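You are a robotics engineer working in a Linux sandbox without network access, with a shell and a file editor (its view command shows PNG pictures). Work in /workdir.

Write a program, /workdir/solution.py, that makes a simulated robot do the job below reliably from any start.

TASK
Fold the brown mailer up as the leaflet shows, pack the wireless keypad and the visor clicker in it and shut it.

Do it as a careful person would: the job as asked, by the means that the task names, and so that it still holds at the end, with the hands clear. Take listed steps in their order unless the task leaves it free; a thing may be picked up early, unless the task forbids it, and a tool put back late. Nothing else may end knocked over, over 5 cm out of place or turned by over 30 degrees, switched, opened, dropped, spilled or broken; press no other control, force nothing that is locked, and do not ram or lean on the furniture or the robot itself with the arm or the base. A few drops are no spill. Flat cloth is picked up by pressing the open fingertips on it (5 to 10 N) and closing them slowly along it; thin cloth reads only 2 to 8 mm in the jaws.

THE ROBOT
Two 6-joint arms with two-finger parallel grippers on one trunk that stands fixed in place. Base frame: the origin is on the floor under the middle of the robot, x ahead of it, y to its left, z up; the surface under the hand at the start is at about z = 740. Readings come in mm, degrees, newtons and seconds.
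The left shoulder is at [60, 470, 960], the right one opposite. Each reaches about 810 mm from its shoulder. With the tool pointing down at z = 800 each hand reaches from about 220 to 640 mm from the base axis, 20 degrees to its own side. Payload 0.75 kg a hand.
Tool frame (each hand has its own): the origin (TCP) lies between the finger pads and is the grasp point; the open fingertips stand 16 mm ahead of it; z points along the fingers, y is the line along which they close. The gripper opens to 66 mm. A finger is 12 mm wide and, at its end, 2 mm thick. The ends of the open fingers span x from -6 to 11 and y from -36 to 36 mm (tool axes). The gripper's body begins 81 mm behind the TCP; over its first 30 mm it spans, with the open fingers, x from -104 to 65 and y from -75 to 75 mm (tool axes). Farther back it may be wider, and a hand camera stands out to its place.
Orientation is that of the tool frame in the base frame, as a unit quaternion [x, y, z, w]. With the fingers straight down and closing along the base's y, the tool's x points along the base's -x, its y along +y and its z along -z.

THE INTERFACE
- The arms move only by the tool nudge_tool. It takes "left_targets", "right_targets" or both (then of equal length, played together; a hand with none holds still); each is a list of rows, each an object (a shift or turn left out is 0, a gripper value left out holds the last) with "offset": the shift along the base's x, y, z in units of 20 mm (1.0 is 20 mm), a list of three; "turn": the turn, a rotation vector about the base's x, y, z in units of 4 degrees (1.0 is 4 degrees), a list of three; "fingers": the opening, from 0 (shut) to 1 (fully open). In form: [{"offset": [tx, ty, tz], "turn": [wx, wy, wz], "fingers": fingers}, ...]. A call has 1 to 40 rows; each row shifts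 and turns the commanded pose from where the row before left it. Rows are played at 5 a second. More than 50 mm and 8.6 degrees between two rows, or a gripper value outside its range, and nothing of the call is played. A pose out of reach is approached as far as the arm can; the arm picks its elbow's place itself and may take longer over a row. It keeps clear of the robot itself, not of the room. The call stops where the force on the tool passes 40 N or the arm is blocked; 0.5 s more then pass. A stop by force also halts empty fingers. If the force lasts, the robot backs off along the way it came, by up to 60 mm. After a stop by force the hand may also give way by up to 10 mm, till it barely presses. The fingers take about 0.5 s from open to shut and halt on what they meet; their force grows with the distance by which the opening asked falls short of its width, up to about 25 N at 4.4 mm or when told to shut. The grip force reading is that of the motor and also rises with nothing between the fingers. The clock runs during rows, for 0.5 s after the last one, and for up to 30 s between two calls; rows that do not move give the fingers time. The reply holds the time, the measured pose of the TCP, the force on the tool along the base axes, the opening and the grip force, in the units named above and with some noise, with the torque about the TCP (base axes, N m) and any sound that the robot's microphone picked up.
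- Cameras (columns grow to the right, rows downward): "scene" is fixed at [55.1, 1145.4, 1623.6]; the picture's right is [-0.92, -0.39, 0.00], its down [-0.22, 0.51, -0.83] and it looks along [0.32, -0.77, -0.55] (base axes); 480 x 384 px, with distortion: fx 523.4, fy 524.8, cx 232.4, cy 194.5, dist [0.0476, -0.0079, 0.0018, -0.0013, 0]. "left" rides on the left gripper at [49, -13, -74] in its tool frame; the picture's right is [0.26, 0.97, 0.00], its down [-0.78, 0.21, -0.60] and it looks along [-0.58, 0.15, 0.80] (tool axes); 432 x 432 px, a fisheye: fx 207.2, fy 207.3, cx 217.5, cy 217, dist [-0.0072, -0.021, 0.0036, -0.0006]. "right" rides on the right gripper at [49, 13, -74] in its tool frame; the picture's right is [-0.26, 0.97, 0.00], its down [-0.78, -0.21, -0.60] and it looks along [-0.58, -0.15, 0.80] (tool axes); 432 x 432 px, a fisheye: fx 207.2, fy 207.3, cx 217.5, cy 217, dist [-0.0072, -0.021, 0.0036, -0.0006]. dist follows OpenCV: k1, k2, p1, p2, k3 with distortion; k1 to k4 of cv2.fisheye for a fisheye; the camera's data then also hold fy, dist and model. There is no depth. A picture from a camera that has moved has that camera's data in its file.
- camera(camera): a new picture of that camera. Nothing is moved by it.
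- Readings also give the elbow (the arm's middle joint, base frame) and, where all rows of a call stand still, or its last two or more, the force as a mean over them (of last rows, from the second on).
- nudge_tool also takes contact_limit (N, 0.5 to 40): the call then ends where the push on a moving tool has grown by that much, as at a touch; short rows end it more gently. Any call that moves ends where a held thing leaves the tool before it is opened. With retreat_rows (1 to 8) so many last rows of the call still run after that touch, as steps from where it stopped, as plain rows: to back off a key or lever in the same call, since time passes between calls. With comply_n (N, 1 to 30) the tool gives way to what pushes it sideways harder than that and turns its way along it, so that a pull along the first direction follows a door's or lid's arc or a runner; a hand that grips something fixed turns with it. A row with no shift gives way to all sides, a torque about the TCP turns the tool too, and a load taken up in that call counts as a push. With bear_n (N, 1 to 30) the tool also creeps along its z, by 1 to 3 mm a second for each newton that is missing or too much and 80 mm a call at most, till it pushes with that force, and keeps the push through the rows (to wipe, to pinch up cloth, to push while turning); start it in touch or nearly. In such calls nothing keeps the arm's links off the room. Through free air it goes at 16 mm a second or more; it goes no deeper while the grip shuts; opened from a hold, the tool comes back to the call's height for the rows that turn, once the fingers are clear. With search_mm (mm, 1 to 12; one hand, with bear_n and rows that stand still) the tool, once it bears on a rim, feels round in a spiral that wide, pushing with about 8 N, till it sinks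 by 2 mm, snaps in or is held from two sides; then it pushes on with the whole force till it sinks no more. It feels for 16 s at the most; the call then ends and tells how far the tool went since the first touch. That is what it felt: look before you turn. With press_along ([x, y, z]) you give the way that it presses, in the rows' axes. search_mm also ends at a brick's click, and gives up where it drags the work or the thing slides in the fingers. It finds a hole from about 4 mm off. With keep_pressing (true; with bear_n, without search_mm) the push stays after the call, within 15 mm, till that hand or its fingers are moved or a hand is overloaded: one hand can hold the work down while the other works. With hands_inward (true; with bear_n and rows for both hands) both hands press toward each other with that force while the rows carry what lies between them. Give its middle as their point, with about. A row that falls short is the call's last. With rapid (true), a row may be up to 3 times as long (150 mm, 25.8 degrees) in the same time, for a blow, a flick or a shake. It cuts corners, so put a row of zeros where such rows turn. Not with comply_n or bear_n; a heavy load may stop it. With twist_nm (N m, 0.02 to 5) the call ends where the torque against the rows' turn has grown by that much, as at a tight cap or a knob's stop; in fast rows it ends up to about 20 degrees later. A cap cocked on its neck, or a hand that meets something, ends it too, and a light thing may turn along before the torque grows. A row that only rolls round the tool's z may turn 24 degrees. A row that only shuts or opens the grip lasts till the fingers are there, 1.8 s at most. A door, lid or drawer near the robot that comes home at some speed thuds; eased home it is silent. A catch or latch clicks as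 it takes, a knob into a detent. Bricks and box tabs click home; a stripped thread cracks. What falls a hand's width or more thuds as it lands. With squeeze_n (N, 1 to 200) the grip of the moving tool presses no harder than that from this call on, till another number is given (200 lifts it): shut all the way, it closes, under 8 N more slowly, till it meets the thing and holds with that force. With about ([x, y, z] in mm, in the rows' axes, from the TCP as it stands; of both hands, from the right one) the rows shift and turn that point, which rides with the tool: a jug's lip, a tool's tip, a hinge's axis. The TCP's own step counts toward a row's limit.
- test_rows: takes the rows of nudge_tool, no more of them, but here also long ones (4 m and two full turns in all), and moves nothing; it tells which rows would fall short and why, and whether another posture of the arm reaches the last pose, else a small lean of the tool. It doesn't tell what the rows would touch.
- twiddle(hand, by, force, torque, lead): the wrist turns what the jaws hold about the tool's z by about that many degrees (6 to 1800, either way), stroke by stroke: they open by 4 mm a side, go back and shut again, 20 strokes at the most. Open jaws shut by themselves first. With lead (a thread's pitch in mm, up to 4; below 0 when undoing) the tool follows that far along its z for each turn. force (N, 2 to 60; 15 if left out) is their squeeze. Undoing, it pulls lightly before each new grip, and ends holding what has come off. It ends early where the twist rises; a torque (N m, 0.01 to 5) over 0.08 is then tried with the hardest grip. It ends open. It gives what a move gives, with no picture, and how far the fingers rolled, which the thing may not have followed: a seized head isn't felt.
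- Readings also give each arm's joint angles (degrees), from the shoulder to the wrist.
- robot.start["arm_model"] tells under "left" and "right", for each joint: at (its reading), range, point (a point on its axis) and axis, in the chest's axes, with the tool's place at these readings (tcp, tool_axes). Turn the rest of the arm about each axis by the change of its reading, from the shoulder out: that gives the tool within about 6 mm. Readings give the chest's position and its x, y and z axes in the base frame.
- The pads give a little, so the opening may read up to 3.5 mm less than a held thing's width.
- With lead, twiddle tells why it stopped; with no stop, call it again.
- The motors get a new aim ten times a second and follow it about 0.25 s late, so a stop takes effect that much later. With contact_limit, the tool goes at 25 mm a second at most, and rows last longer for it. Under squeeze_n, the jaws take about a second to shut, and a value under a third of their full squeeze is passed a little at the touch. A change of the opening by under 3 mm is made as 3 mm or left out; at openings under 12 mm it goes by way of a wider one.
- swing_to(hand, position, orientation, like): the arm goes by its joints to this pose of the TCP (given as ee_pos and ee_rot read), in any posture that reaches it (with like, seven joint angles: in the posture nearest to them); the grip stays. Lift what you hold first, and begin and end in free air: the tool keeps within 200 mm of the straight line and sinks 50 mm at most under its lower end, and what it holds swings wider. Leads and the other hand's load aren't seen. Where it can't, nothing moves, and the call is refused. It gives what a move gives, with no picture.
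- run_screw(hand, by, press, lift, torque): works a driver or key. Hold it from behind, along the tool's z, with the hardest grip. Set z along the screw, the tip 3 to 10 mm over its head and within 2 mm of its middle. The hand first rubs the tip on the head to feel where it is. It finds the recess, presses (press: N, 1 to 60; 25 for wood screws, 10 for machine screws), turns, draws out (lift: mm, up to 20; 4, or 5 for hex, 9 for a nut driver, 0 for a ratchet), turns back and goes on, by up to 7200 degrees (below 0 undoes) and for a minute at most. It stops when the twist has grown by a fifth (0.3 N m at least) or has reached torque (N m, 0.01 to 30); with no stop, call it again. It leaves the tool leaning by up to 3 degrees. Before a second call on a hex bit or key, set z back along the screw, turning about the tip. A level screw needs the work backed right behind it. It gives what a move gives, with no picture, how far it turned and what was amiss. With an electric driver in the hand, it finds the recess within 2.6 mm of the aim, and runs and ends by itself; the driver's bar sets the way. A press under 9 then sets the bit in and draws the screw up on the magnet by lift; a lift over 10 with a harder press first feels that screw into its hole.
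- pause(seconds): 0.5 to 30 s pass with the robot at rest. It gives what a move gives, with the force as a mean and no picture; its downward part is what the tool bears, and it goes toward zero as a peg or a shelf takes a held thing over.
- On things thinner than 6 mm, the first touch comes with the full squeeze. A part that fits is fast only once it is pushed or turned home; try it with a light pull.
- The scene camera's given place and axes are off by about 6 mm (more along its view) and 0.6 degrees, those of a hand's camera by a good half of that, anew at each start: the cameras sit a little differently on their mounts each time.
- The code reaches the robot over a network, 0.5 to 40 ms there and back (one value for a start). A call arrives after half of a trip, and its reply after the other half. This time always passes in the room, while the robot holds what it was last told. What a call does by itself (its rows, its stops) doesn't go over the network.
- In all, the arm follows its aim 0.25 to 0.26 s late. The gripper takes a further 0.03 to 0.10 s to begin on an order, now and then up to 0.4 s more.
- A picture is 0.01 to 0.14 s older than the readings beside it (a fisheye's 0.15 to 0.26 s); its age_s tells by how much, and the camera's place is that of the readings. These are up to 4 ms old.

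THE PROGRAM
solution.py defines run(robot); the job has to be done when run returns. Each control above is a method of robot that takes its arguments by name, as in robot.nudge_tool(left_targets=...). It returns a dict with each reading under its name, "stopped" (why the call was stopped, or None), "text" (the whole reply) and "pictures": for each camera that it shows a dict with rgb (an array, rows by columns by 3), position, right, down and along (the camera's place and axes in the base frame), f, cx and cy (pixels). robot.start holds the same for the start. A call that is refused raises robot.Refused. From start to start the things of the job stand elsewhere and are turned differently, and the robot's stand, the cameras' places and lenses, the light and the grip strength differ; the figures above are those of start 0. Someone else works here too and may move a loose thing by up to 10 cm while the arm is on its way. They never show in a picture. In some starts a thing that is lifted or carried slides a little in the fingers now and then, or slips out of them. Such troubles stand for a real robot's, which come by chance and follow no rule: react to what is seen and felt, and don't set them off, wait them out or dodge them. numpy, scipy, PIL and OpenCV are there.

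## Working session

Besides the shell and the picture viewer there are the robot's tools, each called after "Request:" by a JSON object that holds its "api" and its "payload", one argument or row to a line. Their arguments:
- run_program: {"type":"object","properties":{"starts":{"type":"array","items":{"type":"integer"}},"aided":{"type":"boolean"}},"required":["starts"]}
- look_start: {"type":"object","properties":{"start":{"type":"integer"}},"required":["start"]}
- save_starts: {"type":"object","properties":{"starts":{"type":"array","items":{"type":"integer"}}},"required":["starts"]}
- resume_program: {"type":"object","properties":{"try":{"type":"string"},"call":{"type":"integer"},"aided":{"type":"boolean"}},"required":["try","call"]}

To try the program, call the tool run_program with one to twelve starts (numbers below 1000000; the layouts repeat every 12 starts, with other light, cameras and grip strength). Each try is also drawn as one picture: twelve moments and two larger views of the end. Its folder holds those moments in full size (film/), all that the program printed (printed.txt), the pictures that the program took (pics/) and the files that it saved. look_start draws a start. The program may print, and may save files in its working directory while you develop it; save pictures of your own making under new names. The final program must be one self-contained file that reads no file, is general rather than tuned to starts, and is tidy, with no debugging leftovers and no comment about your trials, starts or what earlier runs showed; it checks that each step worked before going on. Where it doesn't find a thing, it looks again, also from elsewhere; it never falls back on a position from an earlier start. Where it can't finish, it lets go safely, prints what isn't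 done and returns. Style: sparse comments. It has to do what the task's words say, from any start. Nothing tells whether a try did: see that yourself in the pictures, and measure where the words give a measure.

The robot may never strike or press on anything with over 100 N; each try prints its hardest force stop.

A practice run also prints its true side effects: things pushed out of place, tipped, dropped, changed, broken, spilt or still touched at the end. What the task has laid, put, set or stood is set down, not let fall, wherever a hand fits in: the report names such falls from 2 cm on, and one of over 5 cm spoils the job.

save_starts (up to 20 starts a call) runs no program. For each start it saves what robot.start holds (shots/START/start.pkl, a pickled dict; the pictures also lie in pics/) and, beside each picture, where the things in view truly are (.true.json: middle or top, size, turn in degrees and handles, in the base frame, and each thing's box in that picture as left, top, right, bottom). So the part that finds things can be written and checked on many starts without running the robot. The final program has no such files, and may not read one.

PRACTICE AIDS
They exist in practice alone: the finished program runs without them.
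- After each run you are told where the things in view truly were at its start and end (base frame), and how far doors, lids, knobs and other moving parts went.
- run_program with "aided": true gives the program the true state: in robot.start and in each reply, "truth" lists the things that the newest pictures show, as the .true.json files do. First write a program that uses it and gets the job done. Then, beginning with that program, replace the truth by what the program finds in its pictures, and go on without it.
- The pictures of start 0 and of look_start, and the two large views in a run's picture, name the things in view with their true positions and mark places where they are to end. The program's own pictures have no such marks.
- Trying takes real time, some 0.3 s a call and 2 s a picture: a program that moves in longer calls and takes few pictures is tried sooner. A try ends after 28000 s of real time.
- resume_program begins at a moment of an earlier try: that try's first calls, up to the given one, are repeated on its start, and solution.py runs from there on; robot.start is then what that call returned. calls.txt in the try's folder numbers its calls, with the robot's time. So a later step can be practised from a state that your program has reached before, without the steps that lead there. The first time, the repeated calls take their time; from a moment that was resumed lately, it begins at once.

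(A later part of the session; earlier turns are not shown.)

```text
truly, at the end (base frame, mm): brown mailer right wall top middle [321.0, -96.0, 802.0], turned to 92.3 degrees (shut 90.0, open 0.0); brown mailer left wall top middle [326.0, 74.0, 802.0], turned to 93.6 degrees (shut 90.0, open 0.0); brown mailer right outer wall middle [321.0, -99.0, 772.0], turned to 89.6 degrees (shut 90.0, open 0.0); brown mailer right lid wing middle [322.0, -88.0, 778.0], turned to 89.0 degrees (shut 90.0, open 0.0); brown mailer left outer wall middle [326.0, 78.0, 772.0], turned to 89.6 degrees (shut 90.0, open 0.0); brown mailer right inner wall middle [321.0, -92.0, 772.0], turned to 87.0 degrees (shut 90.0, open 0.0); brown mailer left lid wing middle [327.0, 67.0, 778.0], turned to 89.0 degrees (shut 90.0, open 0.0); brown mailer left inner wall middle [326.0, 71.0, 772.0], turned to 85.7 degrees (shut 90.0, open 0.0); brown mailer lid middle [324.0, -11.0, 800.0], turned to 91.2 degrees (shut 90.0, open 0.0); brown mailer front wall middle [267.0, -9.0, 772.0], turned to 89.2 degrees (shut 90.0, open 0.0); brown mailer back wall middle [379.0, -12.0, 772.0], turned to 91.2 degrees (shut 90.0, open 0.0); mailer leaflet middle [654.0, 465.0, 873.0], turned -90.0 degrees
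truly, parts that move: brown mailer left inner wall turns from 90 (shut) to 0 (open) degrees: 0 at the start, -0.1 to 109.5 on the way, 85.7 at the end; brown mailer left wall top turns from 90 (shut) to 0 (open) degrees: 0 at the start, 0 to 99.4 on the way, 93.6 at the end; brown mailer left outer wall turns from 90 (shut) to 0 (open) degrees: -0 at the start, -0.1 to 90.4 on the way, 89.6 at the end; brown mailer left front ear turns from 90 (shut) to 0 (open) degrees: -0 at the start, -74 to 141.7 on the way, 89.5 at the end; brown mailer left back ear turns from 90 (shut) to 0 (open) degrees: 0 at the start, 0 to 142 on the way, 89.5 at the end; brown mailer right wall top turns from 90 (shut) to 0 (open) degrees: 0 at the start, 0 to 98.4 on the way, 92.3 at the end; brown mailer right outer wall turns from 90 (shut) to 0 (open) degrees: -0 at the start, -0.2 to 90.4 on the way, 89.6 at the end; brown mailer right inner wall turns from 90 (shut) to 0 (open) degrees: 0 at the start, 0 to 110.9 on the way, 87 at the end
done, t 1799 cpu 106 stops 4 retries 0

start 243: the program ran to its end; ended at 1805 s after 1114 calls; force stops 1, the hardest at 40 N; side effects: wj mailer is still touched; visor clicker was let fall 4 cm into its place; picture: runs/090_start243/film.png
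truly, at the start (base frame, mm): brown mailer middle [339.0, -68.0, 741.0], turned -140.0 degrees; wireless keypad middle [284.0, -339.0, 749.0], turned 80.0 degrees; brown mailer inside top [341.0, -71.0, 743.0], turned -140.0 degrees; visor clicker middle [663.0, 124.0, 748.0], turned -143.0 degrees; brown mailer right lid wing middle [374.0, -265.0, 741.0], turned to 0.0 degrees (shut 90.0, open 0.0); brown mailer tuck flap middle [502.0, -263.0, 741.0], turned to -0.0 degrees (shut 90.0, open 0.0); brown mailer lid middle [450.0, -200.0, 741.0], turned to -0.0 degrees (shut 90.0, open 0.0); brown mailer right back ear middle [310.0, -205.0, 741.0], turned to 0.0 degrees (shut 90.0, open 0.0); brown mailer back wall middle [395.0, -135.0, 741.0], turned to -0.0 degrees (shut 90.0, open 0.0); brown mailer left lid wing middle [526.0, -137.0, 741.0], turned to 0.0 degrees (shut 90.0, open 0.0); brown mailer right outer wall middle [248.0, -145.0, 741.0], turned to -0.0 degrees (shut 90.0, open 0.0); brown mailer right wall top middle [222.0, -167.0, 741.0], turned to 0.0 degrees (shut 90.0, open 0.0); brown mailer right inner wall middle [196.0, -188.0, 741.0], turned to 0.0 degrees (shut 90.0, open 0.0); brown mailer left back ear middle [478.0, -63.0, 741.0], turned to 0.0 degrees (shut 90.0, open 0.0); brown mailer right front ear middle [200.0, -73.0, 741.0], turned to -0.0 degrees (shut 90.0, open 0.0); brown mailer left outer wall middle [430.0, 8.0, 741.0], turned to -0.0 degrees (shut 90.0, open 0.0)
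truly, at the end (base frame, mm): brown mailer middle [231.0, -138.0, 793.0], turned -180.0 degrees; wireless keypad middle [284.0, -339.0, 749.0], turned 80.0 degrees; brown mailer inside top [232.0, -142.0, 794.0], turned -180.0 degrees; visor clicker middle [226.0, -57.0, 748.0], turned 81.0 degrees; brown mailer tuck flap middle [337.0, -126.0, 938.0], turned to 0.6 degrees (shut 90.0, open 0.0); brown mailer lid middle [296.0, -167.0, 881.0], turned to 29.1 degrees (shut 90.0, open 0.0); brown mailer right lid wing middle [216.0, -167.0, 940.0], turned to -1.1 degrees (shut 90.0, open 0.0); brown mailer left lid wing middle [377.0, -166.0, 823.0], turned to -0.6 degrees (shut 90.0, open 0.0); brown mailer right wall top middle [198.0, -138.0, 893.0], turned to 93.1 degrees (shut 90.0, open 0.0); brown mailer back wall middle [250.0, -194.0, 818.0], turned to 90.3 degrees (shut 90.0, open 0.0); brown mailer right back ear middle [180.0, -170.0, 867.0], turned to 89.5 degrees (shut 90.0, open 0.0); brown mailer left wall top middle [336.0, -138.0, 792.0], turned to 91.7 degrees (shut 90.0, open 0.0); brown mailer right outer wall middle [178.0, -138.0, 870.0], turned to 89.6 degrees (shut 90.0, open 0.0); brown mailer right front ear middle [180.0, -107.0, 867.0], turned to 89.5 degrees (shut 90.0, open 0.0); brown mailer left inner wall middle [315.0, -138.0, 770.0], turned to 87.6 degrees (shut 90.0, open 0.0); brown mailer left outer wall middle [321.0, -138.0, 766.0], turned to 89.6 degrees (shut 90.0, open 0.0)
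truly, parts that move: brown mailer right lid wing turns from 90 (shut) to 0 (open) degrees: 0 at the start, -8.7 to 0.3 on the way, -1.1 at the end; brown mailer tuck flap turns from 90 (shut) to 0 (open) degrees: -0 at the start, -0 to 6.2 on the way, 0.6 at the end; brown mailer lid turns from 90 (shut) to 0 (open) degrees: -0 at the start, -5.5 to 63.7 on the way, 29.1 at the end; brown mailer right back ear turns from 90 (shut) to 0 (open) degrees: 0 at the start, -0.2 to 142.1 on the way, 89.5 at the end; brown mailer back wall turns from 90 (shut) to 0 (open) degrees: -0 at the start, -0 to 134.5 on the way, 90.3 at the end; brown mailer left lid wing turns from 90 (shut) to 0 (open) degrees: 0 at the start, -9.9 to 0.2 on the way, -0.6 at the end; brown mailer right outer wall turns from 90 (shut) to 0 (open) degrees: -0 at the start, -0.1 to 90.4 on the way, 89.6 at the end; brown mailer right wall top turns from 90 (shut) to 0 (open) degrees: 0 at the start, -0.5 to 98.4 on the way, 93.1 at the end
FAILED step 9 pack the clicker at call 1114 t 1803

start 265: the program ran to its end; ended at 2026 s after 1285 calls; force stops 0; side effects: none; picture: runs/090_start265/film.png
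truly, at the start (base frame, mm): brown mailer middle [441.0, 10.0, 741.0], turned -153.0 degrees; wireless keypad middle [246.0, -273.0, 749.0], turned 178.0 degrees; brown mailer inside top [443.0, 6.0, 743.0], turned -153.0 degrees; visor clicker middle [696.0, 204.0, 748.0], turned -20.0 degrees; brown mailer right back ear middle [383.0, -117.0, 741.0], turned to 0.0 degrees (shut 90.0, open 0.0); brown mailer right wall top middle [305.0, -60.0, 741.0], turned to 0.0 degrees (shut 90.0, open 0.0); brown mailer right inner wall middle [276.0, -75.0, 741.0], turned to 0.0 degrees (shut 90.0, open 0.0); brown mailer right outer wall middle [335.0, -45.0, 741.0], turned to -0.0 degrees (shut 90.0, open 0.0); brown mailer right lid wing middle [432.0, -190.0, 741.0], turned to 0.0 degrees (shut 90.0, open 0.0); brown mailer back wall middle [481.0, -68.0, 741.0], turned to -0.0 degrees (shut 90.0, open 0.0); brown mailer right front ear middle [304.0, 36.0, 741.0], turned to -0.0 degrees (shut 90.0, open 0.0); brown mailer lid middle [520.0, -143.0, 741.0], turned to -0.0 degrees (shut 90.0, open 0.0); brown mailer front wall middle [402.0, 87.0, 741.0], turned to 0.0 degrees (shut 90.0, open 0.0); brown mailer tuck flap middle [558.0, -216.0, 741.0], turned to -0.0 degrees (shut 90.0, open 0.0); brown mailer left back ear middle [578.0, -16.0, 741.0], turned to 0.0 degrees (shut 90.0, open 0.0); brown mailer left lid wing middle [609.0, -98.0, 741.0], turned to 0.0 degrees (shut 90.0, open 0.0)
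truly, at the end (base frame, mm): brown mailer right wall top middle [386.0, -120.0, 802.0], turned to 94.0 degrees (shut 90.0, open 0.0); brown mailer left wall top middle [385.0, 50.0, 802.0], turned to 93.4 degrees (shut 90.0, open 0.0); brown mailer right outer wall middle [386.0, -124.0, 772.0], turned to 89.6 degrees (shut 90.0, open 0.0); brown mailer right lid wing middle [387.0, -113.0, 778.0], turned to 89.0 degrees (shut 90.0, open 0.0); brown mailer left outer wall middle [385.0, 53.0, 772.0], turned to 89.6 degrees (shut 90.0, open 0.0); brown mailer right inner wall middle [386.0, -117.0, 772.0], turned to 85.3 degrees (shut 90.0, open 0.0); brown mailer left lid wing middle [386.0, 42.0, 778.0], turned to 89.0 degrees (shut 90.0, open 0.0); brown mailer left inner wall middle [385.0, 46.0, 772.0], turned to 85.9 degrees (shut 90.0, open 0.0); brown mailer lid middle [386.0, -35.0, 800.0], turned to 91.4 degrees (shut 90.0, open 0.0); brown mailer front wall middle [329.0, -35.0, 772.0], turned to 89.3 degrees (shut 90.0, open 0.0); brown mailer tuck flap middle [332.0, -35.0, 771.0], turned to 88.2 degrees (shut 90.0, open 0.0); brown mailer back wall middle [442.0, -35.0, 772.0], turned to 91.0 degrees (shut 90.0, open 0.0)
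truly, parts that move: brown mailer right back ear turns from 90 (shut) to 0 (open) degrees: 0 at the start, -0.2 to 139.9 on the way, 89.5 at the end; brown mailer right wall top turns from 90 (shut) to 0 (open) degrees: 0 at the start, -0.6 to 98 on the way, 94 at the end; brown mailer right inner wall turns from 90 (shut) to 0 (open) degrees: 0 at the start, -0.1 to 111.6 on the way, 85.3 at the end; brown mailer right outer wall turns from 90 (shut) to 0 (open) degrees: -0 at the start, -0.3 to 90.4 on the way, 89.6 at the end; brown mailer right lid wing turns from 90 (shut) to 0 (open) degrees: 0 at the start, -4.9 to 147 on the way, 89 at the end; brown mailer back wall turns from 90 (shut) to 0 (open) degrees: -0 at the start, -0 to 134.2 on the way, 91 at the end; brown mailer right front ear turns from 90 (shut) to 0 (open) degrees: -0 at the start, -71.3 to 146.4 on the way, 89.5 at the end; brown mailer lid turns from 90 (shut) to 0 (open) degrees: -0 at the start, -5.1 to 91.4 on the way, 91.4 at the end
done, t 2026 cpu 119 stops 2 retries 0

start 276: the program ran to its end; ended at 1744 s after 1044 calls; force stops 1, the hardest at 40 N; side effects: none; picture: runs/090_start276/film.png
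truly, at the start (base frame, mm): brown mailer middle [348.0, 23.0, 741.0], turned -118.0 degrees; wireless keypad middle [548.0, -341.0, 749.0], turned 74.0 degrees; brown mailer inside top [352.0, 21.0, 743.0], turned -118.0 degrees; visor clicker middle [425.0, 338.0, 748.0], turned -137.0 degrees; brown mailer right back ear middle [372.0, -114.0, 741.0], turned to 0.0 degrees (shut 90.0, open 0.0); brown mailer right outer wall middle [292.0, -82.0, 741.0], turned to -0.0 degrees (shut 90.0, open 0.0); brown mailer right wall top middle [276.0, -112.0, 741.0], turned to 0.0 degrees (shut 90.0, open 0.0); brown mailer right inner wall middle [261.0, -141.0, 741.0], turned to 0.0 degrees (shut 90.0, open 0.0); brown mailer right lid wing middle [454.0, -146.0, 741.0], turned to 0.0 degrees (shut 90.0, open 0.0); brown mailer back wall middle [425.0, -18.0, 741.0], turned to -0.0 degrees (shut 90.0, open 0.0); brown mailer right front ear middle [221.0, -34.0, 741.0], turned to -0.0 degrees (shut 90.0, open 0.0); brown mailer left front ear middle [324.0, 161.0, 741.0], turned to -0.0 degrees (shut 90.0, open 0.0); brown mailer left outer wall middle [404.0, 128.0, 741.0], turned to -0.0 degrees (shut 90.0, open 0.0); brown mailer lid middle [500.0, -58.0, 741.0], turned to -0.0 degrees (shut 90.0, open 0.0); brown mailer front wall middle [272.0, 64.0, 741.0], turned to 0.0 degrees (shut 90.0, open 0.0); brown mailer left wall top middle [420.0, 158.0, 741.0], turned to 0.0 degrees (shut 90.0, open 0.0)
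truly, at the end (base frame, mm): brown mailer left wall top middle [333.0, 78.0, 802.0], turned to 92.9 degrees (shut 90.0, open 0.0); brown mailer right wall top middle [329.0, -92.0, 802.0], turned to 92.7 degrees (shut 90.0, open 0.0); brown mailer left outer wall middle [333.0, 81.0, 772.0], turned to 89.6 degrees (shut 90.0, open 0.0); brown mailer right outer wall middle [329.0, -96.0, 772.0], turned to 89.6 degrees (shut 90.0, open 0.0); brown mailer left lid wing middle [334.0, 70.0, 778.0], turned to 89.7 degrees (shut 90.0, open 0.0); brown mailer right lid wing middle [330.0, -85.0, 778.0], turned to 89.0 degrees (shut 90.0, open 0.0); brown mailer left inner wall middle [333.0, 74.0, 772.0], turned to 86.4 degrees (shut 90.0, open 0.0); brown mailer right inner wall middle [330.0, -89.0, 772.0], turned to 86.6 degrees (shut 90.0, open 0.0); brown mailer lid middle [332.0, -7.0, 800.0], turned to 91.3 degrees (shut 90.0, open 0.0); brown mailer front wall middle [275.0, -6.0, 772.0], turned to 89.3 degrees (shut 90.0, open 0.0); brown mailer back wall middle [387.0, -9.0, 772.0], turned to 91.1 degrees (shut 90.0, open 0.0); mailer leaflet middle [654.0, 365.0, 873.0], turned -90.0 degrees
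truly, parts that move: brown mailer right back ear turns from 90 (shut) to 0 (open) degrees: 0 at the start, 0 to 142.5 on the way, 89.5 at the end; brown mailer right outer wall turns from 90 (shut) to 0 (open) degrees: -0 at the start, -0.1 to 90.4 on the way, 89.6 at the end; brown mailer right wall top turns from 90 (shut) to 0 (open) degrees: 0 at the start, 0 to 98.5 on the way, 92.7 at the end; brown mailer right inner wall turns from 90 (shut) to 0 (open) degrees: 0 at the start, 0 to 99.7 on the way, 86.6 at the end; brown mailer right lid wing turns from 90 (shut) to 0 (open) degrees: 0 at the start, -4.9 to 147.8 on the way, 89 at the end; brown mailer back wall turns from 90 (shut) to 0 (open) degrees: -0 at the start, -0 to 133.1 on the way, 91.1 at the end; brown mailer right front ear turns from 90 (shut) to 0 (open) degrees: -0 at the start, -76.3 to 150.4 on the way, 89.5 at the end; brown mailer left front ear turns from 90 (shut) to 0 (open) degrees: -0 at the start, -76.3 to 144 on the way, 89.5 at the end
done, t 1744 cpu 106 stops 4 retries 1
```

```bash
cd /workdir; tail -40 runs/090_start243/log.txt | cut -c1-260; grep -n "" runs/090_start243/forces.txt | tail -60 | cut -c1-230
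```

```text
item clicker [379.5 -34.9 180.9] 0.4
Trying to pack the clicker: the clicker is not in the box
   ^ at 991 ['pack']
[994] failed: lid=56 | l tip [ 47.7 -28.7 125. ] aim [ 47.7 -28.1 120. ] F [-1.   0.2  4.9] w 65.5
[1000] recover: Lwing=-1 lid=39 Rwing=-1 | saw  0.71  
[1008] recover: lid=35 | saw  0.73  
[1012] see_inside:  | saw  0.71  
item clicker [324.1  77.9  35.1] 0.44
[1018] see_inside: box=369,20,-85 lid=39 | saw  0.65  
item clicker [398.7 -16.6 279.3] 0.54
[1023] see_inside: TILT 1 box=354,20,-83 lid=43 | saw  0.64  FIT [ 0.9 -3.4] -0.1
item clicker [405.7  71.3  95.5] 0.55
[1028] see_inside: box=364,20,-88 Lwing=-4 lid=55 Rwing=-2 | saw  0.69  
item clicker [338.5 -38.3 -89.7] 0.37
item clicker [ 276.3   16.7 -174.7] 0.91
Trying to pack the clicker: the clicker is out of reach
   ^ at 1032 ['pack', 'put_in', 'pick', 'draw_near', 'step_into_reach']
[1035] failed: TILT 1 box=355,21,-87 Lwing=-1 lid=31 Rwing=-1 | l tip [ 56.2   0.3 164.7] aim [ 57.8   1.2 162.6] F [-7.9  5.8 -0.1] w 65.5
[1041] recover: box=356,22,-88 back=90 lid=30 | saw  0.64  
[1048] recover:  | saw  0.67  
item clicker [ 275.9   17.2 -174.5] 0.97
  grips at [ 0.1  0.9 -0.5]
[1074] put_in: TILT 18 box=410,42,-87 lid=29 | saw  0.12  FIT [ 17.7 -55.5] -0.7
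Trying to pack the clicker: the mailer is not to be seen
   ^ at 1074 ['pack', 'put_in', 'see', 'see', 'see']
[1077] failed: TILT 18  | l tip [ 24.5 -20.6 103.4] aim [ 24.  -20.9 104.5] F [-4.6  2.4 -1.7] w 41.7
[1083] recover: TILT 18 box=393,42,-87 | saw  0.10  FIT [ 18.6 -38.5] -0.7
Looking again: the mailer is not to be seen
aside clicker (242, -56, 90) (0, 0, 0, 0, 8.0)
[1099] recover: TILT 36 box=231,-138,-180 | saw  0.11  FIT [-124.5 -159.4] 92.3
Trying to pack the clicker: the mailer is not to be seen
   ^ at 1099 ['recover', 'see', 'see', 'see']
[1102] failed: TILT 36  | l tip [225.3 -43.2 214.5] aim [225.6 -42.1 212. ] F [-2.9  6.8 -0. ] w 65.5
[1105] recover: TILT 36  | saw  0.07  FIT [-124.5 -159.4] 92.3
Looking again: the mailer is not to be seen
[1111] recover: TILT 36  | saw  0.10  FIT [-124.5 -159.4] 92.3
Trying to pack the clicker: the mailer is not to be seen
   ^ at 1111 ['recover', 'see', 'see', 'see']
[1114] failed: TILT 36  | l tip [225.1 -42.9 212.8] aim [225.6 -42.1 212. ] F [-2.8  6.2 -0. ] w 65.5
FAILED step 9 pack the clicker at call 1114 t 1803
780:987 1619 nudge l [356.6  72.8 879.8] F [ 0.3 -1.   4.9] 5 w 65.5 | [ 283.1 -251.9  963.9] F [-1.1 -0.3 -0.6] 1 w 65.9 see_inside>travel>run>send>play
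781:995 1621 nudge l [356.1  72.7 878.9] F [ 1.4 -1.7 -1.4] 3 w 65.5 | [ 283.1 -251.9  963.9] F [-1.   0.6  0. ] 1 w 65.9 recover>back_off>press>send>play
782:996 1622 nudge l [356.2  72.7 879.1] F [ 0.8 -1.1 -0.5] 1 w 65.5 | [ 283.1 -251.9  963.9] F [ 0.3 -0.2 -0.2] 0 w 65.9 recover>back_off>grip>send>play
783:997 1624 nudge l [356.1  73.1 929.3] F [ 0.7  0.  -4.5] 5 w 65.5 | [ 283.1 -251.9  963.9] F [-0.1  0.   0.3] 0 w 65.9 move>follow>run>send>play
784:1001 1633 nudge l [325.5 250.  960.2] F [ 6.6 -3.1 -0.3] 7 w 65.5 | [ 283.1 -251.9  963.8] F [-1.  -0.4  0.2] 1 w 65.9 look_from>travel>run>send>play
785:1002 1635 nudge r [325.3 250.2 960.1] F [ 6.  -2.  -0.7] 6 w 65.5 | [ 372.2 -219.9  965.5] F [-6.2 -2.6 -0.3] 7 w 65.9 look_from>travel>run>send>play
786:1003 1639 nudge l [301.7 104.7 983.4] F [-2.3  6.4 -1.9] 7 w 65.5 | [ 373.3 -219.5  965.7] F [-4.6 -1.8  0.2] 5 w 65.9 look_from>travel>run>send>play
787:1005 1642 nudge l [325.3 247.7 961.5] F [ 7.3 -3.   1. ] 8 w 65.5 | [ 373.9 -219.5  966.3] F [-3.7 -2.   1.2] 4 w 65.9 look_from>travel>run>send>play
788:1009 1644 nudge l [325.1 247.9 961.3] F [ 4.9 -3.3  0.1] 6 w 65.5 | [ 374.3 -219.5  966.3] F [-2.9 -1.3  0.2] 3 w 65.9 pack>see_inside>grip>send>play
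789:1014 1661 nudge l [405.8  36.5 907.9] F [  8.3 -12.5   0.8] 15 w 65.5 | [ 375.3 -219.4  965.6] F [-2.3 -0.5  0.9] 3 w 65.9 see_inside>travel>run>send>play
790:1015 1663 nudge l [389.7  51.  867.1] F [  7.9 -11.3  -1. ] 14 w 65.5 | [ 375.4 -219.4  965.5] F [-0.4  0.4  0.4] 1 w 65.9 see_inside>travel>run>send>play
791:1020 1666 nudge l [359.2  23.6 878.3] F [1.8 0.  3.7] 4 w 65.5 | [ 375.4 -219.4  965.3] F [-0.6 -0.4  1. ] 1 w 65.9 see_inside>travel>run>send>play
792:1025 1670 nudge l [336.3  70.2 880.6] F [-1.7 -0.9  6.5] 7 w 65.9 | [ 375.5 -219.5  965.1] F [-1.  -0.7  0.8] 1 w 65.9 see_inside>travel>run>send>play
793:1030 1673 nudge r [336.2  70.7 879.5] F [-1.2 -1.3  4.2] 5 w 65.5 | [ 333.1 -218.9  966.7] F [ 6.7  2.4 -0.1] 7 w 65.9 look_from>travel>run>send>play
794:1031 1680 nudge l [363.3  84.2 917.5] F [ 6.  -7.8 -0.6] 10 w 65.5 | [ 331.9 -219.   966.7] F [ 4.5  2.2 -1.1] 5 w 65.9 look_from>travel>run>send>play
795:1036 1682 nudge l [363.3  84.  917.7] F [ 3.2 -4.   0. ] 5 w 65.5 | [ 331.7 -219.1  966.8] F [ 4.8  2.6 -0.5] 5 w 65.9 recover>back_off>press>send>play
796:1037 1684 nudge l [363.2  84.1 917.7] F [ 3.2 -3.1  0.5] 4 w 65.5 | [ 331.6 -219.1  966.9] F [ 4.5  1.4 -1.2] 5 w 65.9 recover>back_off>grip>send>play
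797:1038 1686 nudge l [358.8  96.  965.4] F [-0.7 -0.5 -4.4] 4 w 65.5 | [ 331.5 -219.1  967. ] F [ 4.   1.1 -0.9] 4 w 65.9 move>follow>run>send>play
798:1042 1690 nudge l [304.5 254.5 962.5] F [ 7.3 -3.1 -0.5] 8 w 65.5 | [ 331.5 -219.2  967.2] F [ 2.8  0.9 -1.3] 3 w 65.9 look_from>travel>run>send>play
799:1043 1693 nudge l [271.7 112.4 985.6] F [-3.6  6.5 -2.3] 8 w 65.5 | [ 331.4 -219.2  967.5] F [ 3.   0.7 -0.7] 3 w 65.9 look_from>travel>run>send>play
800:1045 1697 nudge l [304.5 254.7 962.6] F [ 6.9 -3.1  0.9] 8 w 65.5 | [ 331.3 -219.3  967.8] F [ 2.6  0.6 -1. ] 3 w 65.9 look_from>travel>run>send>play
801:1049 1699 nudge l [304.2 254.9 962.5] F [ 6.5 -3.4  0.3] 7 w 65.5 | [ 331.3 -219.3  967.9] F [ 2.2  1.2 -1.7] 3 w 65.9 put_in>pick>grip>send>play
802:1050 1712 nudge l [275.2  27.2 832.3] F [-4.4  7.5  1. ] 9 w 65.5 | [ 331.3 -219.3  969. ] F [ 1.   1.1 -1. ] 2 w 65.9 pick>travel>run>send>play
803:1051 1713 nudge l [279.2  26.3 830.4] F [ 0.2 -2.3  2.6] 3 w 65.5 | [ 331.3 -219.3  969. ] F [ 2.5  0.9 -0.9] 3 w 65.9 put_in>pick>settle>send>play
804:1052 1713 nudge l [278.8  27.3 830.1] F [ 0.4 -0.8 -1.2] 1 w 65.5 | [ 331.3 -219.3  969.1] F [ 1.9  1.5 -1.1] 3 w 65.9 put_in>pick>settle>send>play
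805:1054 1715 nudge l [278.5  27.7 789.1] F [ 0.9 -2.1  2.8] 4 w 65.5 | [ 331.3 -219.3  969.2] F [ 2.4  0.9 -1.2] 3 w 65.9 move>follow>run>send>play
806:1055 1716 nudge l [277.6  29.5 785.7] F [-3.1  7.1  2. ] 8 w 65.5 | [ 331.3 -219.3  969.2] F [ 1.4  0.1 -0.5] 1 w 65.9 put_in>pick>settle>send>play
807:1056 1717 nudge l [278.7  27.7 788.8] F [-0.4  0.5 -4.1] 4 w 65.5 | [ 331.3 -219.3  969.3] F [ 1.9  0.7 -0.3] 2 w 65.9 put_in>pick>settle>send>play
808:1057 1718 nudge l [277.8  27.8 787.3] F [-0.9  1.1  2.2] 3 w 65.5 | [ 331.3 -219.3  969.4] F [ 1.8  0.2 -0.5] 2 w 65.9 put_in>pick>settle>send>play
809:1058 1718 nudge l [277.9  28.  786.9] F [ 1.5 -2.2 -0.2] 3 w 65.5 | [ 331.3 -219.3  969.4] F [ 0.9  1.2 -0.2] 2 w 65.9 put_in>pick>settle>send>play
810:1059 1720 nudge l [278.2  27.3 768.8] F [ 0.7 -1.5  3.6] 4 w 65.5 | [ 331.3 -219.3  969.5] F [ 1.1  0.2 -0.5] 1 w 65.9 move>follow>run>send>play
811:1060 1721 nudge l [277.6  28.8 767.5] F [-1.1  4.   0.9] 4 w 65.5 | [ 331.3 -219.3  969.5] F [ 1.4  1.5 -1.7] 3 w 65.9 put_in>pick>settle>send>play
812:1061 1722 nudge l [277.3  29.1 767.3] F [ 0.1 -2.2 -0.8] 2 w 65.5 | [ 331.3 -219.2  969.5] F [ 1.2  0.8 -1. ] 2 w 65.9 put_in>pick>settle>send>play
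813:1062 1722 nudge l [277.3  29.2 764.6] F [-1.7  3.4  2. ] 4 w 65.5 | [ 331.3 -219.2  969.5] F [ 1.5  0.2 -1.2] 2 w 65.9 move>follow>run>send>play
814:1063 1728 nudge l [277.4  28.7 764.5] F [-1.2  3.9  4.4] 6 w 41.7 | [ 331.3 -219.2  969.8] F [ 1.5  0.7 -1.2] 2 w 65.9 put_in>pick>grip>send>play
815:1064 1730 nudge l [276.4  28.4 776.9] F [ 1.5 -5.5 -6. ] 8 w 41.7 | [ 331.3 -219.2  969.9] F [ 0.3  0.6 -0.6] 1 w 65.9 move>follow>run>send>play
816:1065 1731 nudge l [275.8  30.  800.2] F [-1.1  0.  -5.3] 5 w 41.7 | [ 331.3 -219.2  969.9] F [ 0.8  0.4 -1.1] 1 w 65.9 move>follow>run>send>play
817:1066 1743 nudge l [321.   61.1 890.2] F [-3.7  7.3  0.2] 8 w 41.7 | [ 331.3 -219.1  970.5] F [ 2.1  0.4 -0.4] 2 w 65.9 carry>travel>run>send>play
818:1067 1745 nudge l [337.8  52.3 857.6] F [-4.8  7.2  0.5] 9 w 41.7 | [ 331.3 -219.1  970.5] F [ 1.3  0.7 -0.2] 1 w 65.9 carry>travel>run>send>play
819:1068 1746 nudge l [338.3  51.2 857.3] F [-4.   7.1 -0.1] 8 w 41.7 | [ 331.3 -219.1  970.6] F [ 0.6  0.2 -0.9] 1 w 65.9 put_in>carry>grip>send>play
820:1069 1747 nudge l [338.2  51.  857.2] F [ 1.8 -2.9 -4.8] 6 w 41.7 | [ 331.3 -219.1  970.6] F [ 1.7  0.9 -0.9] 2 w 65.9 pack>put_in>settle>send>play
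821:1070 1748 nudge l [338.1  51.4 858.6] F [ 1.4 -1.4 -4.4] 5 w 41.7 | [ 331.3 -219.1  970.6] F [ 0.6  0.2 -0.2] 1 w 65.9 pack>put_in>settle>send>play
822:1071 1749 nudge l [338.2  50.9 859. ] F [ 2.5 -4.5 -1.7] 5 w 41.7 | [ 331.3 -219.1  970.6] F [0.  1.1 0.8] 1 w 65.9 pack>put_in>settle>send>play
823:1078 1752 nudge l [338.3  50.7 859.3] F [ 2.  -2.3 -2.6] 4 w 41.7 | [ 331.3 -219.1  970.7] F [ 0.6  0.4 -0.1] 1 w 65.9 recover>back_off>press>send>play
824:1079 1753 nudge l [338.3  50.7 859.4] F [ 1.7 -2.  -1.9] 3 w 41.7 | [ 331.3 -219.1  970.8] F [0.2 0.7 0.3] 1 w 65.9 recover>back_off>grip>send>play
825:1080 1755 nudge l [321.3  50.7 905.3] F [ 0.4  0.  -6.2] 6 w 41.7 | [ 331.3 -219.1  970.8] F [ 0.6  0.2 -0.7] 1 w 65.9 move>follow>run>send>play
826:1084 1759 nudge l [320.8  50.  930.7] F [ 0.4 -0.1 -5.8] 6 w 41.7 | [ 331.3 -219.1  970.9] F [0.3 0.3 0.3] 1 w 65.9 move>follow>run>send>play
827:1085 1767 nudge l [242.1 -47.  810. ] F [-1.6  0.7 19.5] 20 w 41.7 | [ 331.4 -219.3  970.8] F [0.4 0.5 0.8] 1 w 65.9 carry>travel>run>send>play
828:1086 1768 nudge l [242.6 -48.  809.6] F [-1.3 -1.2 16.3] 16 w 41.7 | [ 331.4 -219.3  970.8] F [ 0.1 -0.6 -0.7] 1 w 65.9 put_down>carry>grip>send>play
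829:1087 1770 nudge l [245.9 -52.3 806.4] F [-5.1 10.6 27.8] 30 w 41.7 | [ 331.4 -219.3  970.8] F [-0.5  1.2  0.1] 1 w 65.9 move>follow>run>send>play
830:1088 1770 nudge l [246.3 -53.  804.9] F [-2.1  8.2 27.8] 29 w 41.7 | [ 331.4 -219.3  970.8] F [ 0.4  0.2 -0.9] 1 w 65.9 touch>follow>run>send>play
831:1089 1771 nudge l [246.7 -53.5 805.2] F [-1.3  7.1 -2.8] 8 w 41.7 | [ 331.4 -219.3  970.9] F [ 0.6  1.  -0.3] 1 w 65.9 put_down>release>press>send>play
832:1090 1774 nudge l [246.4 -53.5 804.8] F [-2.4  5.1  0.3] 6 w 65.5 | [ 331.4 -219.3  970.9] F [ 0.6  0.6 -1.2] 1 w 65.9 put_down>release>grip>send>play
833:1091 1774 nudge l [243.1 -42.4 816.8] F [ 0.8 -1.4 -4.5] 5 w 65.9 | [ 331.4 -219.3  970.9] F [1.  0.2 0.1] 1 w 65.9 move>follow>run>send>play
834:1092 1783 nudge l [ 316.5  258.1 1055.1] F [ 7.5 -2.9  2.4] 8 w 65.5 | [ 331.4 -219.3  971. ] F [ 0.1 -0.7 -0.1] 1 w 65.9 look_from>travel>run>send>play
835:1093 1786 nudge l [304.2 254.  961.1] F [1.1 0.4 4.6] 5 w 65.5 | [ 331.3 -219.3  971.1] F [-1.   0.1  0.6] 1 w 65.9 look_from>travel>run>send>play
836:1094 1789 nudge l [271.4 113.8 984.5] F [-2.9  6.9 -2.4] 8 w 65.5 | [ 331.3 -219.3  971.1] F [ 0.8  0.3 -0.9] 1 w 65.9 look_from>travel>run>send>play
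837:1096 1792 nudge l [303.9 255.3 963.4] F [ 6.2 -3.   0.1] 7 w 65.5 | [ 331.3 -219.3  971.1] F [-0.6 -0.2 -0.7] 1 w 65.9 look_from>travel>run>send>play
838:1106 1800 nudge l [273.2 113.5 983.7] F [-2.2  7.2 -2.4] 8 w 65.5 | [ 331.3 -219.3  971.2] F [0.6 0.4 0.1] 1 w 65.9 look_from>travel>run>send>play
839:1108 1803 nudge l [304.1 255.1 961.8] F [ 6.9 -3.   0.2] 8 w 65.5 | [ 331.3 -219.3  971.2] F [-0.1 -0.5  0.5] 1 w 65.9 look_from>travel>run>send>play
```

View /workdir/runs/090_start243/film.png

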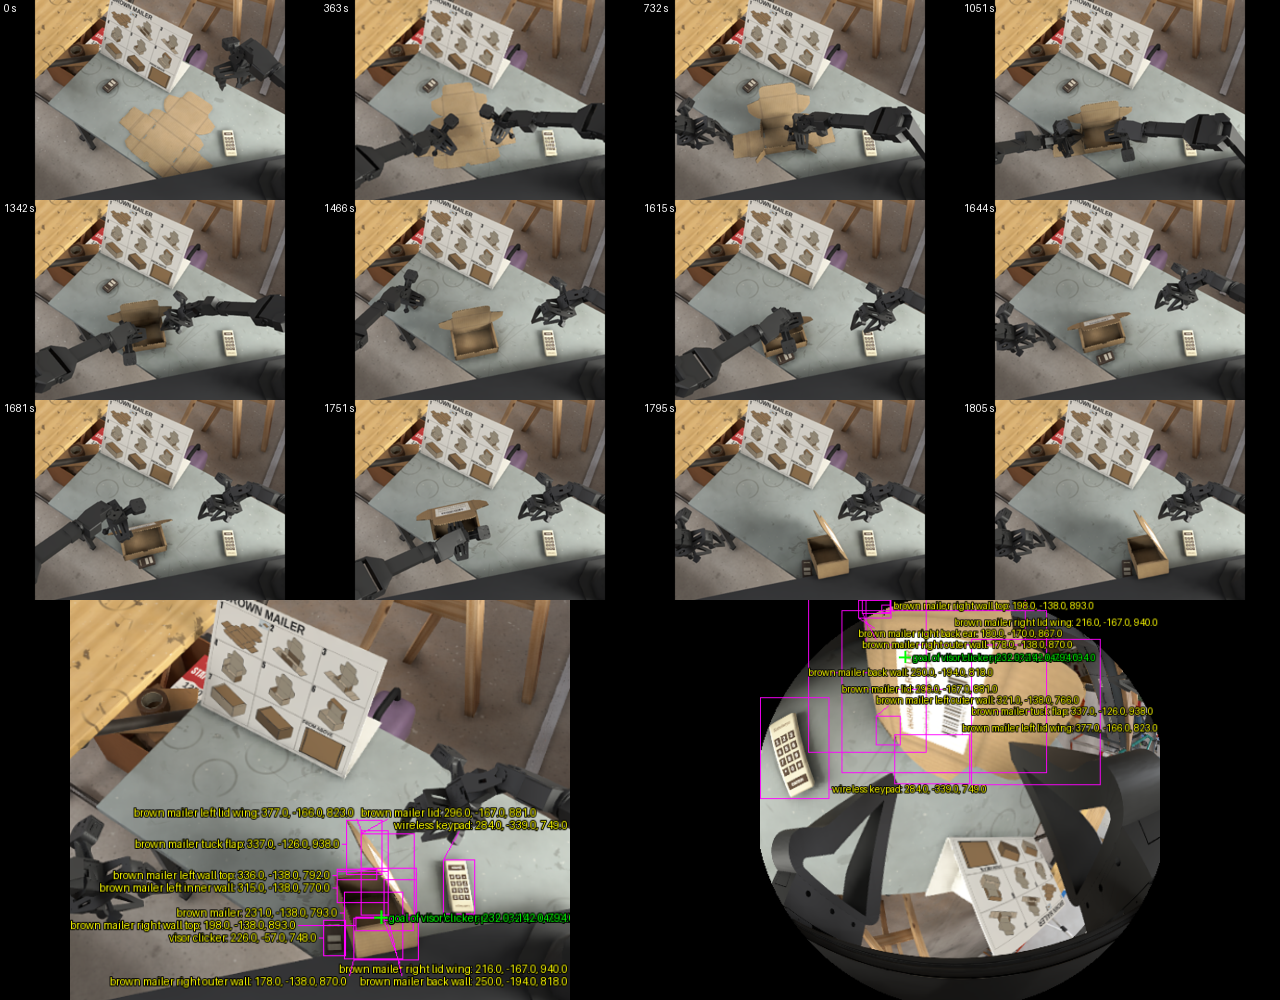

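```bash
cd /workdir; cat src/m_pack.py
```

```text
# ----------------------------------------------------------------- packing
# The upright lid leaves room for the hand only if it leans to the front and sets an item down toward the back.
# The items end side by side, clear of where the wings and the tuck come down.

# An item's middle, its slant, the height of its lower edge, and how far to the right of its middle it is held.
PACKING = {"clicker": (-24, 10, 18.5, 6, 0), "keypad": (6, 30, 26, 3, 17)}


def packing_pose(name, hand):
    (x, y, slant, lift, _), half = PACKING[name], ITEMS[name][0][0] / 2
    return pose((x, y - half, CARD + lift), rot(0, slant)) @ pose((0, half, 0), rot(2, 90 * SIDE[hand]))


def nudge_pose(x, y, z):
    """The shut fingers inside the box, turned so that the hand clears both the lid and the front wall."""
    return tip_at(np.array([x, y, z]), lean(np.interp(y, (-20, 50), (6, 35)), 90, 180))


class Packer(Builder):
    """Putting the items into the box."""

    def bring_near(self):
        """Slides the box to where both hands reach round its lid."""
        corners = np.c_[PANELS["floor"][3], np.zeros(4)]
        hand = surface(hand_parts(shifted(wing_pose({"back": 90, "right wing": 0}, (-20, -10, 0)), (30, 12, 0)), 0)) * (-1, 1, 1)

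        def cost(xy):
            M = on_table(*xy, -90)
            short = 8 - self.on_top(at(M, corners)).min(), 20 - LEAFLET.gap(self.obstacles["leaflet"][1], at(M, hand))
            return norm((xy[0] - 340, 0.7 * (xy[1] + 5))) + 3 * np.maximum(short, 0).sum()

        self.spot, self.bending = on_table(*min(product(range(325, 400, 5), range(-40, 30, 5)), key=cost), -90), ()
        for _ in range(3):
            if self.astray(self.spot, 10, 3):
                self.move_to(self.spot)

    def put_in(self, name):
        """Carries an item into the box and lets go of it there. Returns the hand."""
        H, hand = self.hands, nearer_hand(self.whereabouts(name))
        along, out = -SIDE[hand] * PACKING[name][4], rot(0, PACKING[name][2]) @ UP
        self.park(OTHER[hand])
        shape = self.pick(name, hand, stances((0, 180), (0, 12, -12), (0, 8, -8), (along,), (8.0,)))
        T = packing_pose(name, hand) @ grip_pose(name, 0, shape[1], 0, along, 8.0)
        if not self.carry(hand, name, self.M @ shifted(T, 85 * out)):
            raise Trouble(f"the {name} has slipped out of the fingers")
        H.settle(hand, 2.0, 3)
        self.see(parked=False)
        H.move(hand, self.M @ shifted(T, 22 * out), 8)
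        H.settle(hand, 1.0, 3)
        H.move(hand, self.M @ T, 4)
        H.grip(hand, ITEMS[name][0][0] + 4.0)
        H[hand].load = []
        H.move(hand, self.M @ shifted(T, 25 * out), 5)
        H.move(hand, self.M @ shifted(T, 85 * out))
        return hand

    def see_inside(self, name, hand):
        """Looks for an item in the box, from more than one place if need be. Returns whether it is there."""
        H = self.hands
        self.contents.pop(name, None)
        H.grip(hand, 66.0)
        for aside in (None, (0, 0, 15), (25, -10, 25), (-25, -10, 25)):
            if aside:
                self.travel(hand, H.joint_path(hand, [self.M @ shifted(nudge_pose(PACKING[name][0], 0, 95), aside)])[0])
            self.see(parked=False)
            place = find_item(name, [H.look(hand)], self.M[:2, 3], 90, CARD)
            place = None if place is None else inv(self.M) @ shifted(on_table(*place), CARD * UP)
            if place is not None and abs(place[0, 3]) < HALF_X and abs(place[1, 3]) < HALF_Y:
                self.contents[name] = place
                return True
        return False

    def shove(self, hand, x, first, last, back):
        """Sweeps the shut fingers along the floor, toward the front or the back."""
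        self.park(OTHER[hand])
        self.employ(hand)
        x *= SIDE[hand]
        self.reach(hand, nudge_pose(x, first, 28), back)
        self.go(hand, [nudge_pose(x, y, 11) for y in np.linspace(first, last, 6)], 4)
        self.go(hand, [nudge_pose(x, last + 7 * np.sign(first - last), 20), nudge_pose(x, -4, 95)])

    def pack(self, name):
        hand = "left" if name == "clicker" else "right"
        self.begin(hand)
        if name in self.obstacles or not self.see_inside(name, hand):
            if not self.see_inside(name, self.put_in(name)):
                raise Trouble(f"the {name} is not in the box")
        for _ in range(2):
            x, y = self.contents[name][:2, 3]
            print('  packed', name, x, y)  # DEV
            if name == "clicker" and y > -18:
                self.shove(hand, x, min(y + 37, 48), 3, rot(0, 32) @ (0, 0, 60))
            elif name == "keypad" and 5 < y < 25:
                self.shove(hand, max(x, 23), y - 37, 2, 60 * UP)
            else:
                break
            if not self.see_inside(name, hand):
                raise Trouble(f"the {name} is not to be seen in the box")
```

```bash
cd /workdir; grep -n "MARK 8" -A28 runs/090_start243/log.txt | cut -c1-260; awk '$1>=900 && $1<=990' runs/090_start243/forces.txt | cut -d'|' -f1,2 | sed 's/| \[.*w [0-9.]* / /' | cut -c1-170
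```

```text
97:MARK 8 call 864 t 1441 cpu 76
98-draw clicker [-70.7  70.7   0. ] (30, 0, 0)
99-item clicker [ 670.3  116.4 -144.8] 0.97
100-[883] drawn:  | l tip [226.1 242.4  18.9] aim [227.  244.2  19.3] F [-2.1  4.1 -0.5] w 0.0
101-item clicker [ 597.6  186.6 -143.9] 0.96
102-  grips at [-0.9 -0.3 -0.5]
103-[908] put_in: TILT 4 box=270,-14,-80 back=91 Linner=88 Lwing=-1 lid=39 tuck=1 | saw  0.21 OFF lid=3/39 FIT [24.9 70.6] -9.4
104-Trying to pack the clicker: the mailer is not to be seen
105-   ^ at 908 ['pack', 'put_in', 'see', 'see', 'see']
106-[911] failed: TILT 4  | l tip [ 22.9 -20.1 104.3] aim [ 24.  -20.9 104.5] F [-0.2 -0.4 -1.8] w 39.0
107-[917] recover: box=264,-13,-76 lid=25 | saw  0.36 OFF lid=16/25 FIT [ -1. -20.] -2.5
108-aside clicker (374, 28, 0) (180, -12, 0, 0, 8.0)
109-[937] recover: box=262,-13,-76 lid=23 | saw  0.67  
110-item clicker [ 374.8   25.5 -179.6] 0.94
111-item clicker [ 375.7   25.9 -179.9] 0.97
112-  grips at [ 0.4 -0.8 -1.2]
113-[962] put_in: box=283,-1,-78 lid=28 | saw  0.61  
114-[975] see_inside: box=413,20,-86 lid=34 | saw  0.73  
115-item clicker [359.2 106.6  37.9] 0.45
116-[980] see_inside: box=390,19,-85 lid=39 | saw  0.74 OFF tuck=7/1 
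117-item clicker [467.3 -61.6 273.5] 0.41
118-[985] see_inside: box=373,18,-84 lid=42 | saw  0.72  
119-item clicker [426.   66.5  95. ] 0.55
120-[990] see_inside: box=390,21,-85 Lwing=-4 lid=55 Rwing=-3 | saw  0.71  
121-item clicker [379.5 -34.9 180.9] 0.4
122-Trying to pack the clicker: the clicker is not in the box
123-   ^ at 991 ['pack']
124-[994] failed: lid=56 | l tip [ 47.7 -28.7 125. ] aim [ 47.7 -28.1 120. ] F [-1.   0.2  4.9] w 65.5
125-[1000] recover: Lwing=-1 lid=39 Rwing=-1 | saw  0.71  
900 1485 nudge l [589.8 198.3 762.1] F [-7.1  3.   2.9] 8 w 39.0  put_in>pick>grip>send>play
901 1486 nudge l [591.5 197.4 778.3] F [ 5.8 -2.2 -4. ] 7 w 39.0  move>follow>run>send>play
902 1488 nudge l [590.  198.  800.4] F [ 0.1  0.4 -4.4] 4 w 39.0  move>follow>run>send>play
903 1497 nudge l [327.2   6.5 858.4] F [-0.6  4.3  1.5] 5 w 39.0  carry>travel>run>send>play
904 1498 nudge l [326.9   6.4 857.6] F [-1.8  4.9  1.4] 5 w 39.0  put_in>carry>grip>send>play
905 1499 nudge l [327.    5.6 857.5] F [-0.4 -0.2 -1.8] 2 w 39.0  pack>put_in>settle>send>play
912 1502 nudge l [327.8   5.4 858.8] F [-2.6  4.4 -1.9] 5 w 39.0  recover>back_off>press>send>play
913 1503 nudge l [328.    5.2 859.3] F [-1.1  4.1 -1.5] 5 w 39.0  recover>back_off>grip>send>play
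914 1505 nudge l [314.3  12.2 908.2] F [  4.9 -10.   -2.8] 11 w 39.0  move>follow>run>send>play
918 1509 nudge l [312.2  14.8 927.3] F [ 0.3 -0.7 -5.9] 6 w 39.0  move>follow>run>send>play
919 1512 nudge l [373.9  39.6 796.5] F [ 1.9 -1.2  2.5] 3 w 39.0  carry>travel>run>send>play
920 1513 nudge l [373.8  39.8 795.6] F [ 0.4 -0.1  1.9] 2 w 39.0  put_down>carry>grip>send>play
921 1515 nudge l [373.   39.2 770.6] F [ 1.7 -0.8  2.2] 3 w 39.0  move>follow>run>send>play
922 1515 nudge l [373.1  39.2 768.4] F [ 1.6 -2.2  2.4] 4 w 39.0  touch>follow>run>send>play
923 1516 nudge l [373.   39.1 766.3] F [ 1.5 -0.4  2. ] 3 w 39.0  touch>follow>run>send>play
924 1517 nudge l [372.   39.  764.4] F [ 0.4 -1.5  2.4] 3 w 39.0  touch>follow>run>send>play
925 1518 nudge l [371.8  39.3 762.6] F [ 0.7 -0.8  2.6] 3 w 39.0  touch>follow>run>send>play
926 1518 nudge l [371.9  39.2 762.2] F [1.6 0.  7.7] 8 w 39.0  touch>follow>run>send>play
927 1519 nudge l [371.8  38.8 762.2] F [-1.3  1.  -1. ] 2 w 39.0  put_down>release>press>send>play
928 1521 nudge l [372.1  38.4 762.4] F [-1.4  1.7 -1.2] 3 w 65.9  put_down>release>grip>send>play
929 1522 nudge l [372.5  41.1 813.8] F [ 0.3 -1.3 -4.1] 4 w 65.9  move>follow>run>send>play
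930 1529 nudge l [163.  211.1 959.6] F [0.6 0.1 3. ] 3 w 65.9  look_from>travel>run>send>play
931 1530 nudge r [162.8 211.2 959.2] F [1.4 1.6 3.7] 4 w 65.9  look_from>travel>run>send>play
932 1534 nudge l [154.1  58.2 986. ] F [ 0.2  8.8 -3.1] 9 w 65.9  look_from>travel>run>send>play
934 1539 nudge l [165.  210.9 958.2] F [ 2.6 -6.  -0.6] 7 w 65.9  look_from>travel>run>send>play
938 1540 nudge r [165.7 211.6 958.1] F [ 3.1 -5.3 -1.1] 6 w 65.9  look_from>travel>run>send>play
939 1542 nudge l [165.6 211.7 958.1] F [ 2.3 -4.7 -0.6] 5 w 65.9  put_in>pick>grip>send>play
940 1548 nudge l [375.3  43.2 831.9] F [-8.9 11.   0.4] 14 w 65.9  pick>travel>run>send>play
941 1549 nudge l [375.7  42.8 832.3] F [-5.   5.7 -1.6] 8 w 65.9  put_in>pick>settle>send>play
943 1551 nudge l [376.2  42.5 832.6] F [-0.2  0.6 -0.9] 1 w 65.9  put_in>pick>grip>send>play
944 1557 nudge l [375.7  35.3 832.5] F [-7.8  9.9  0.1] 13 w 65.9  pick>travel>run>send>play
945 1558 nudge l [375.4  35.2 833.2] F [ 3.5 -5.6  1.2] 7 w 65.9  put_in>pick>settle>send>play
947 1559 nudge l [376.5  34.7 792.1] F [ 1.8 -2.   1.7] 3 w 65.9  move>follow>run>send>play
948 1560 nudge l [377.   35.7 787.7] F [ 1.3 -2.5  2.4] 4 w 65.9  put_in>pick>settle>send>play
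949 1561 nudge l [377.3  36.2 787.3] F [ 3.5 -4.2 -1.1] 6 w 65.9  put_in>pick>settle>send>play
950 1562 nudge l [376.8  36.5 767.3] F [-0.2  0.1  2.8] 3 w 65.9  move>follow>run>send>play
951 1563 nudge l [376.3  37.3 766.9] F [ 0.5 -0.6 -0.8] 1 w 65.9  put_in>pick>settle>send>play
952 1564 nudge l [377.   36.1 764. ] F [-5.2  5.8  1.5] 8 w 65.9  move>follow>run>send>play
953 1565 nudge l [377.   36.  763.9] F [-5.7  7.6  2.5] 10 w 39.8  put_in>pick>grip>send>play
954 1566 nudge l [376.6  36.6 778.7] F [ 2.5 -2.5 -4.8] 6 w 39.8  move>follow>run>send>play
955 1568 nudge l [376.1  37.  802.4] F [ 0.   0.  -5.2] 5 w 39.8  move>follow>run>send>play
956 1577 nudge l [243.4   8.4 865.7] F [  0.9 -11.9   0. ] 12 w 39.8  carry>travel>run>send>play
957 1578 nudge l [243.5   8.6 865.8] F [  0.9 -10.9  -1.1] 11 w 39.8  put_in>carry>grip>send>play
958 1579 nudge l [243.3  10.8 862.3] F [-1.1 -1.9  5.5] 6 w 39.8  pack>put_in>settle>send>play
959 1580 nudge l [243.   10.8 862. ] F [-1.6  3.5  0.3] 4 w 39.8  pack>put_in>settle>send>play
963 1583 nudge l [280.5  23.9 805. ] F [-1.1 -1.8  5.7] 6 w 39.8  move>follow>run>send>play
964 1584 nudge l [281.6  27.9 800. ] F [ 0.3 -2.9  4.6] 5 w 39.8  pack>put_in>settle>send>play
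965 1585 nudge l [281.6  28.5 800.5] F [-3.   9.7  3.3] 11 w 39.8  pack>put_in>settle>send>play
966 1586 nudge l [281.6  25.9 801.5] F [-1.8  3.5  0.3] 4 w 39.8  pack>put_in>settle>send>play
967 1587 nudge l [281.7  25.4 801.6] F [ 0.  -0.1  0.8] 1 w 39.8  pack>put_in>settle>send>play
968 1588 nudge l [289.9  26.8 781.3] F [-2.   2.2  4.1] 5 w 39.8  move>follow>run>send>play
969 1590 nudge l [290.4  27.3 780.8] F [-2.9  6.1  3.8] 8 w 43.7  pack>put_in>grip>send>play
970 1592 nudge l [280.1  26.8 802. ] F [ 0.9 -0.6 -4.8] 5 w 43.7  move>follow>run>send>play
971 1593 nudge l [262.1  22.3 858.9] F [-0.6  0.7 -4.8] 5 w 43.7  move>follow>run>send>play
972 1595 nudge l [262.6  22.4 859.8] F [0.7 0.1 0.6] 1 w 65.5  pack>see_inside>grip>send>play
977 1612 nudge l [412.   51.1 864.7] F [  8.6 -10.4  -0.1] 13 w 65.5  see_inside>travel>run>send>play
982 1615 nudge l [381.5  25.9 876.6] F [ 2.7 -1.9  2.9] 4 w 65.5  see_inside>travel>run>send>play
987 1619 nudge l [356.6  72.8 879.8] F [ 0.3 -1.   4.9] 5 w 65.5  see_inside>travel>run>send>play
```

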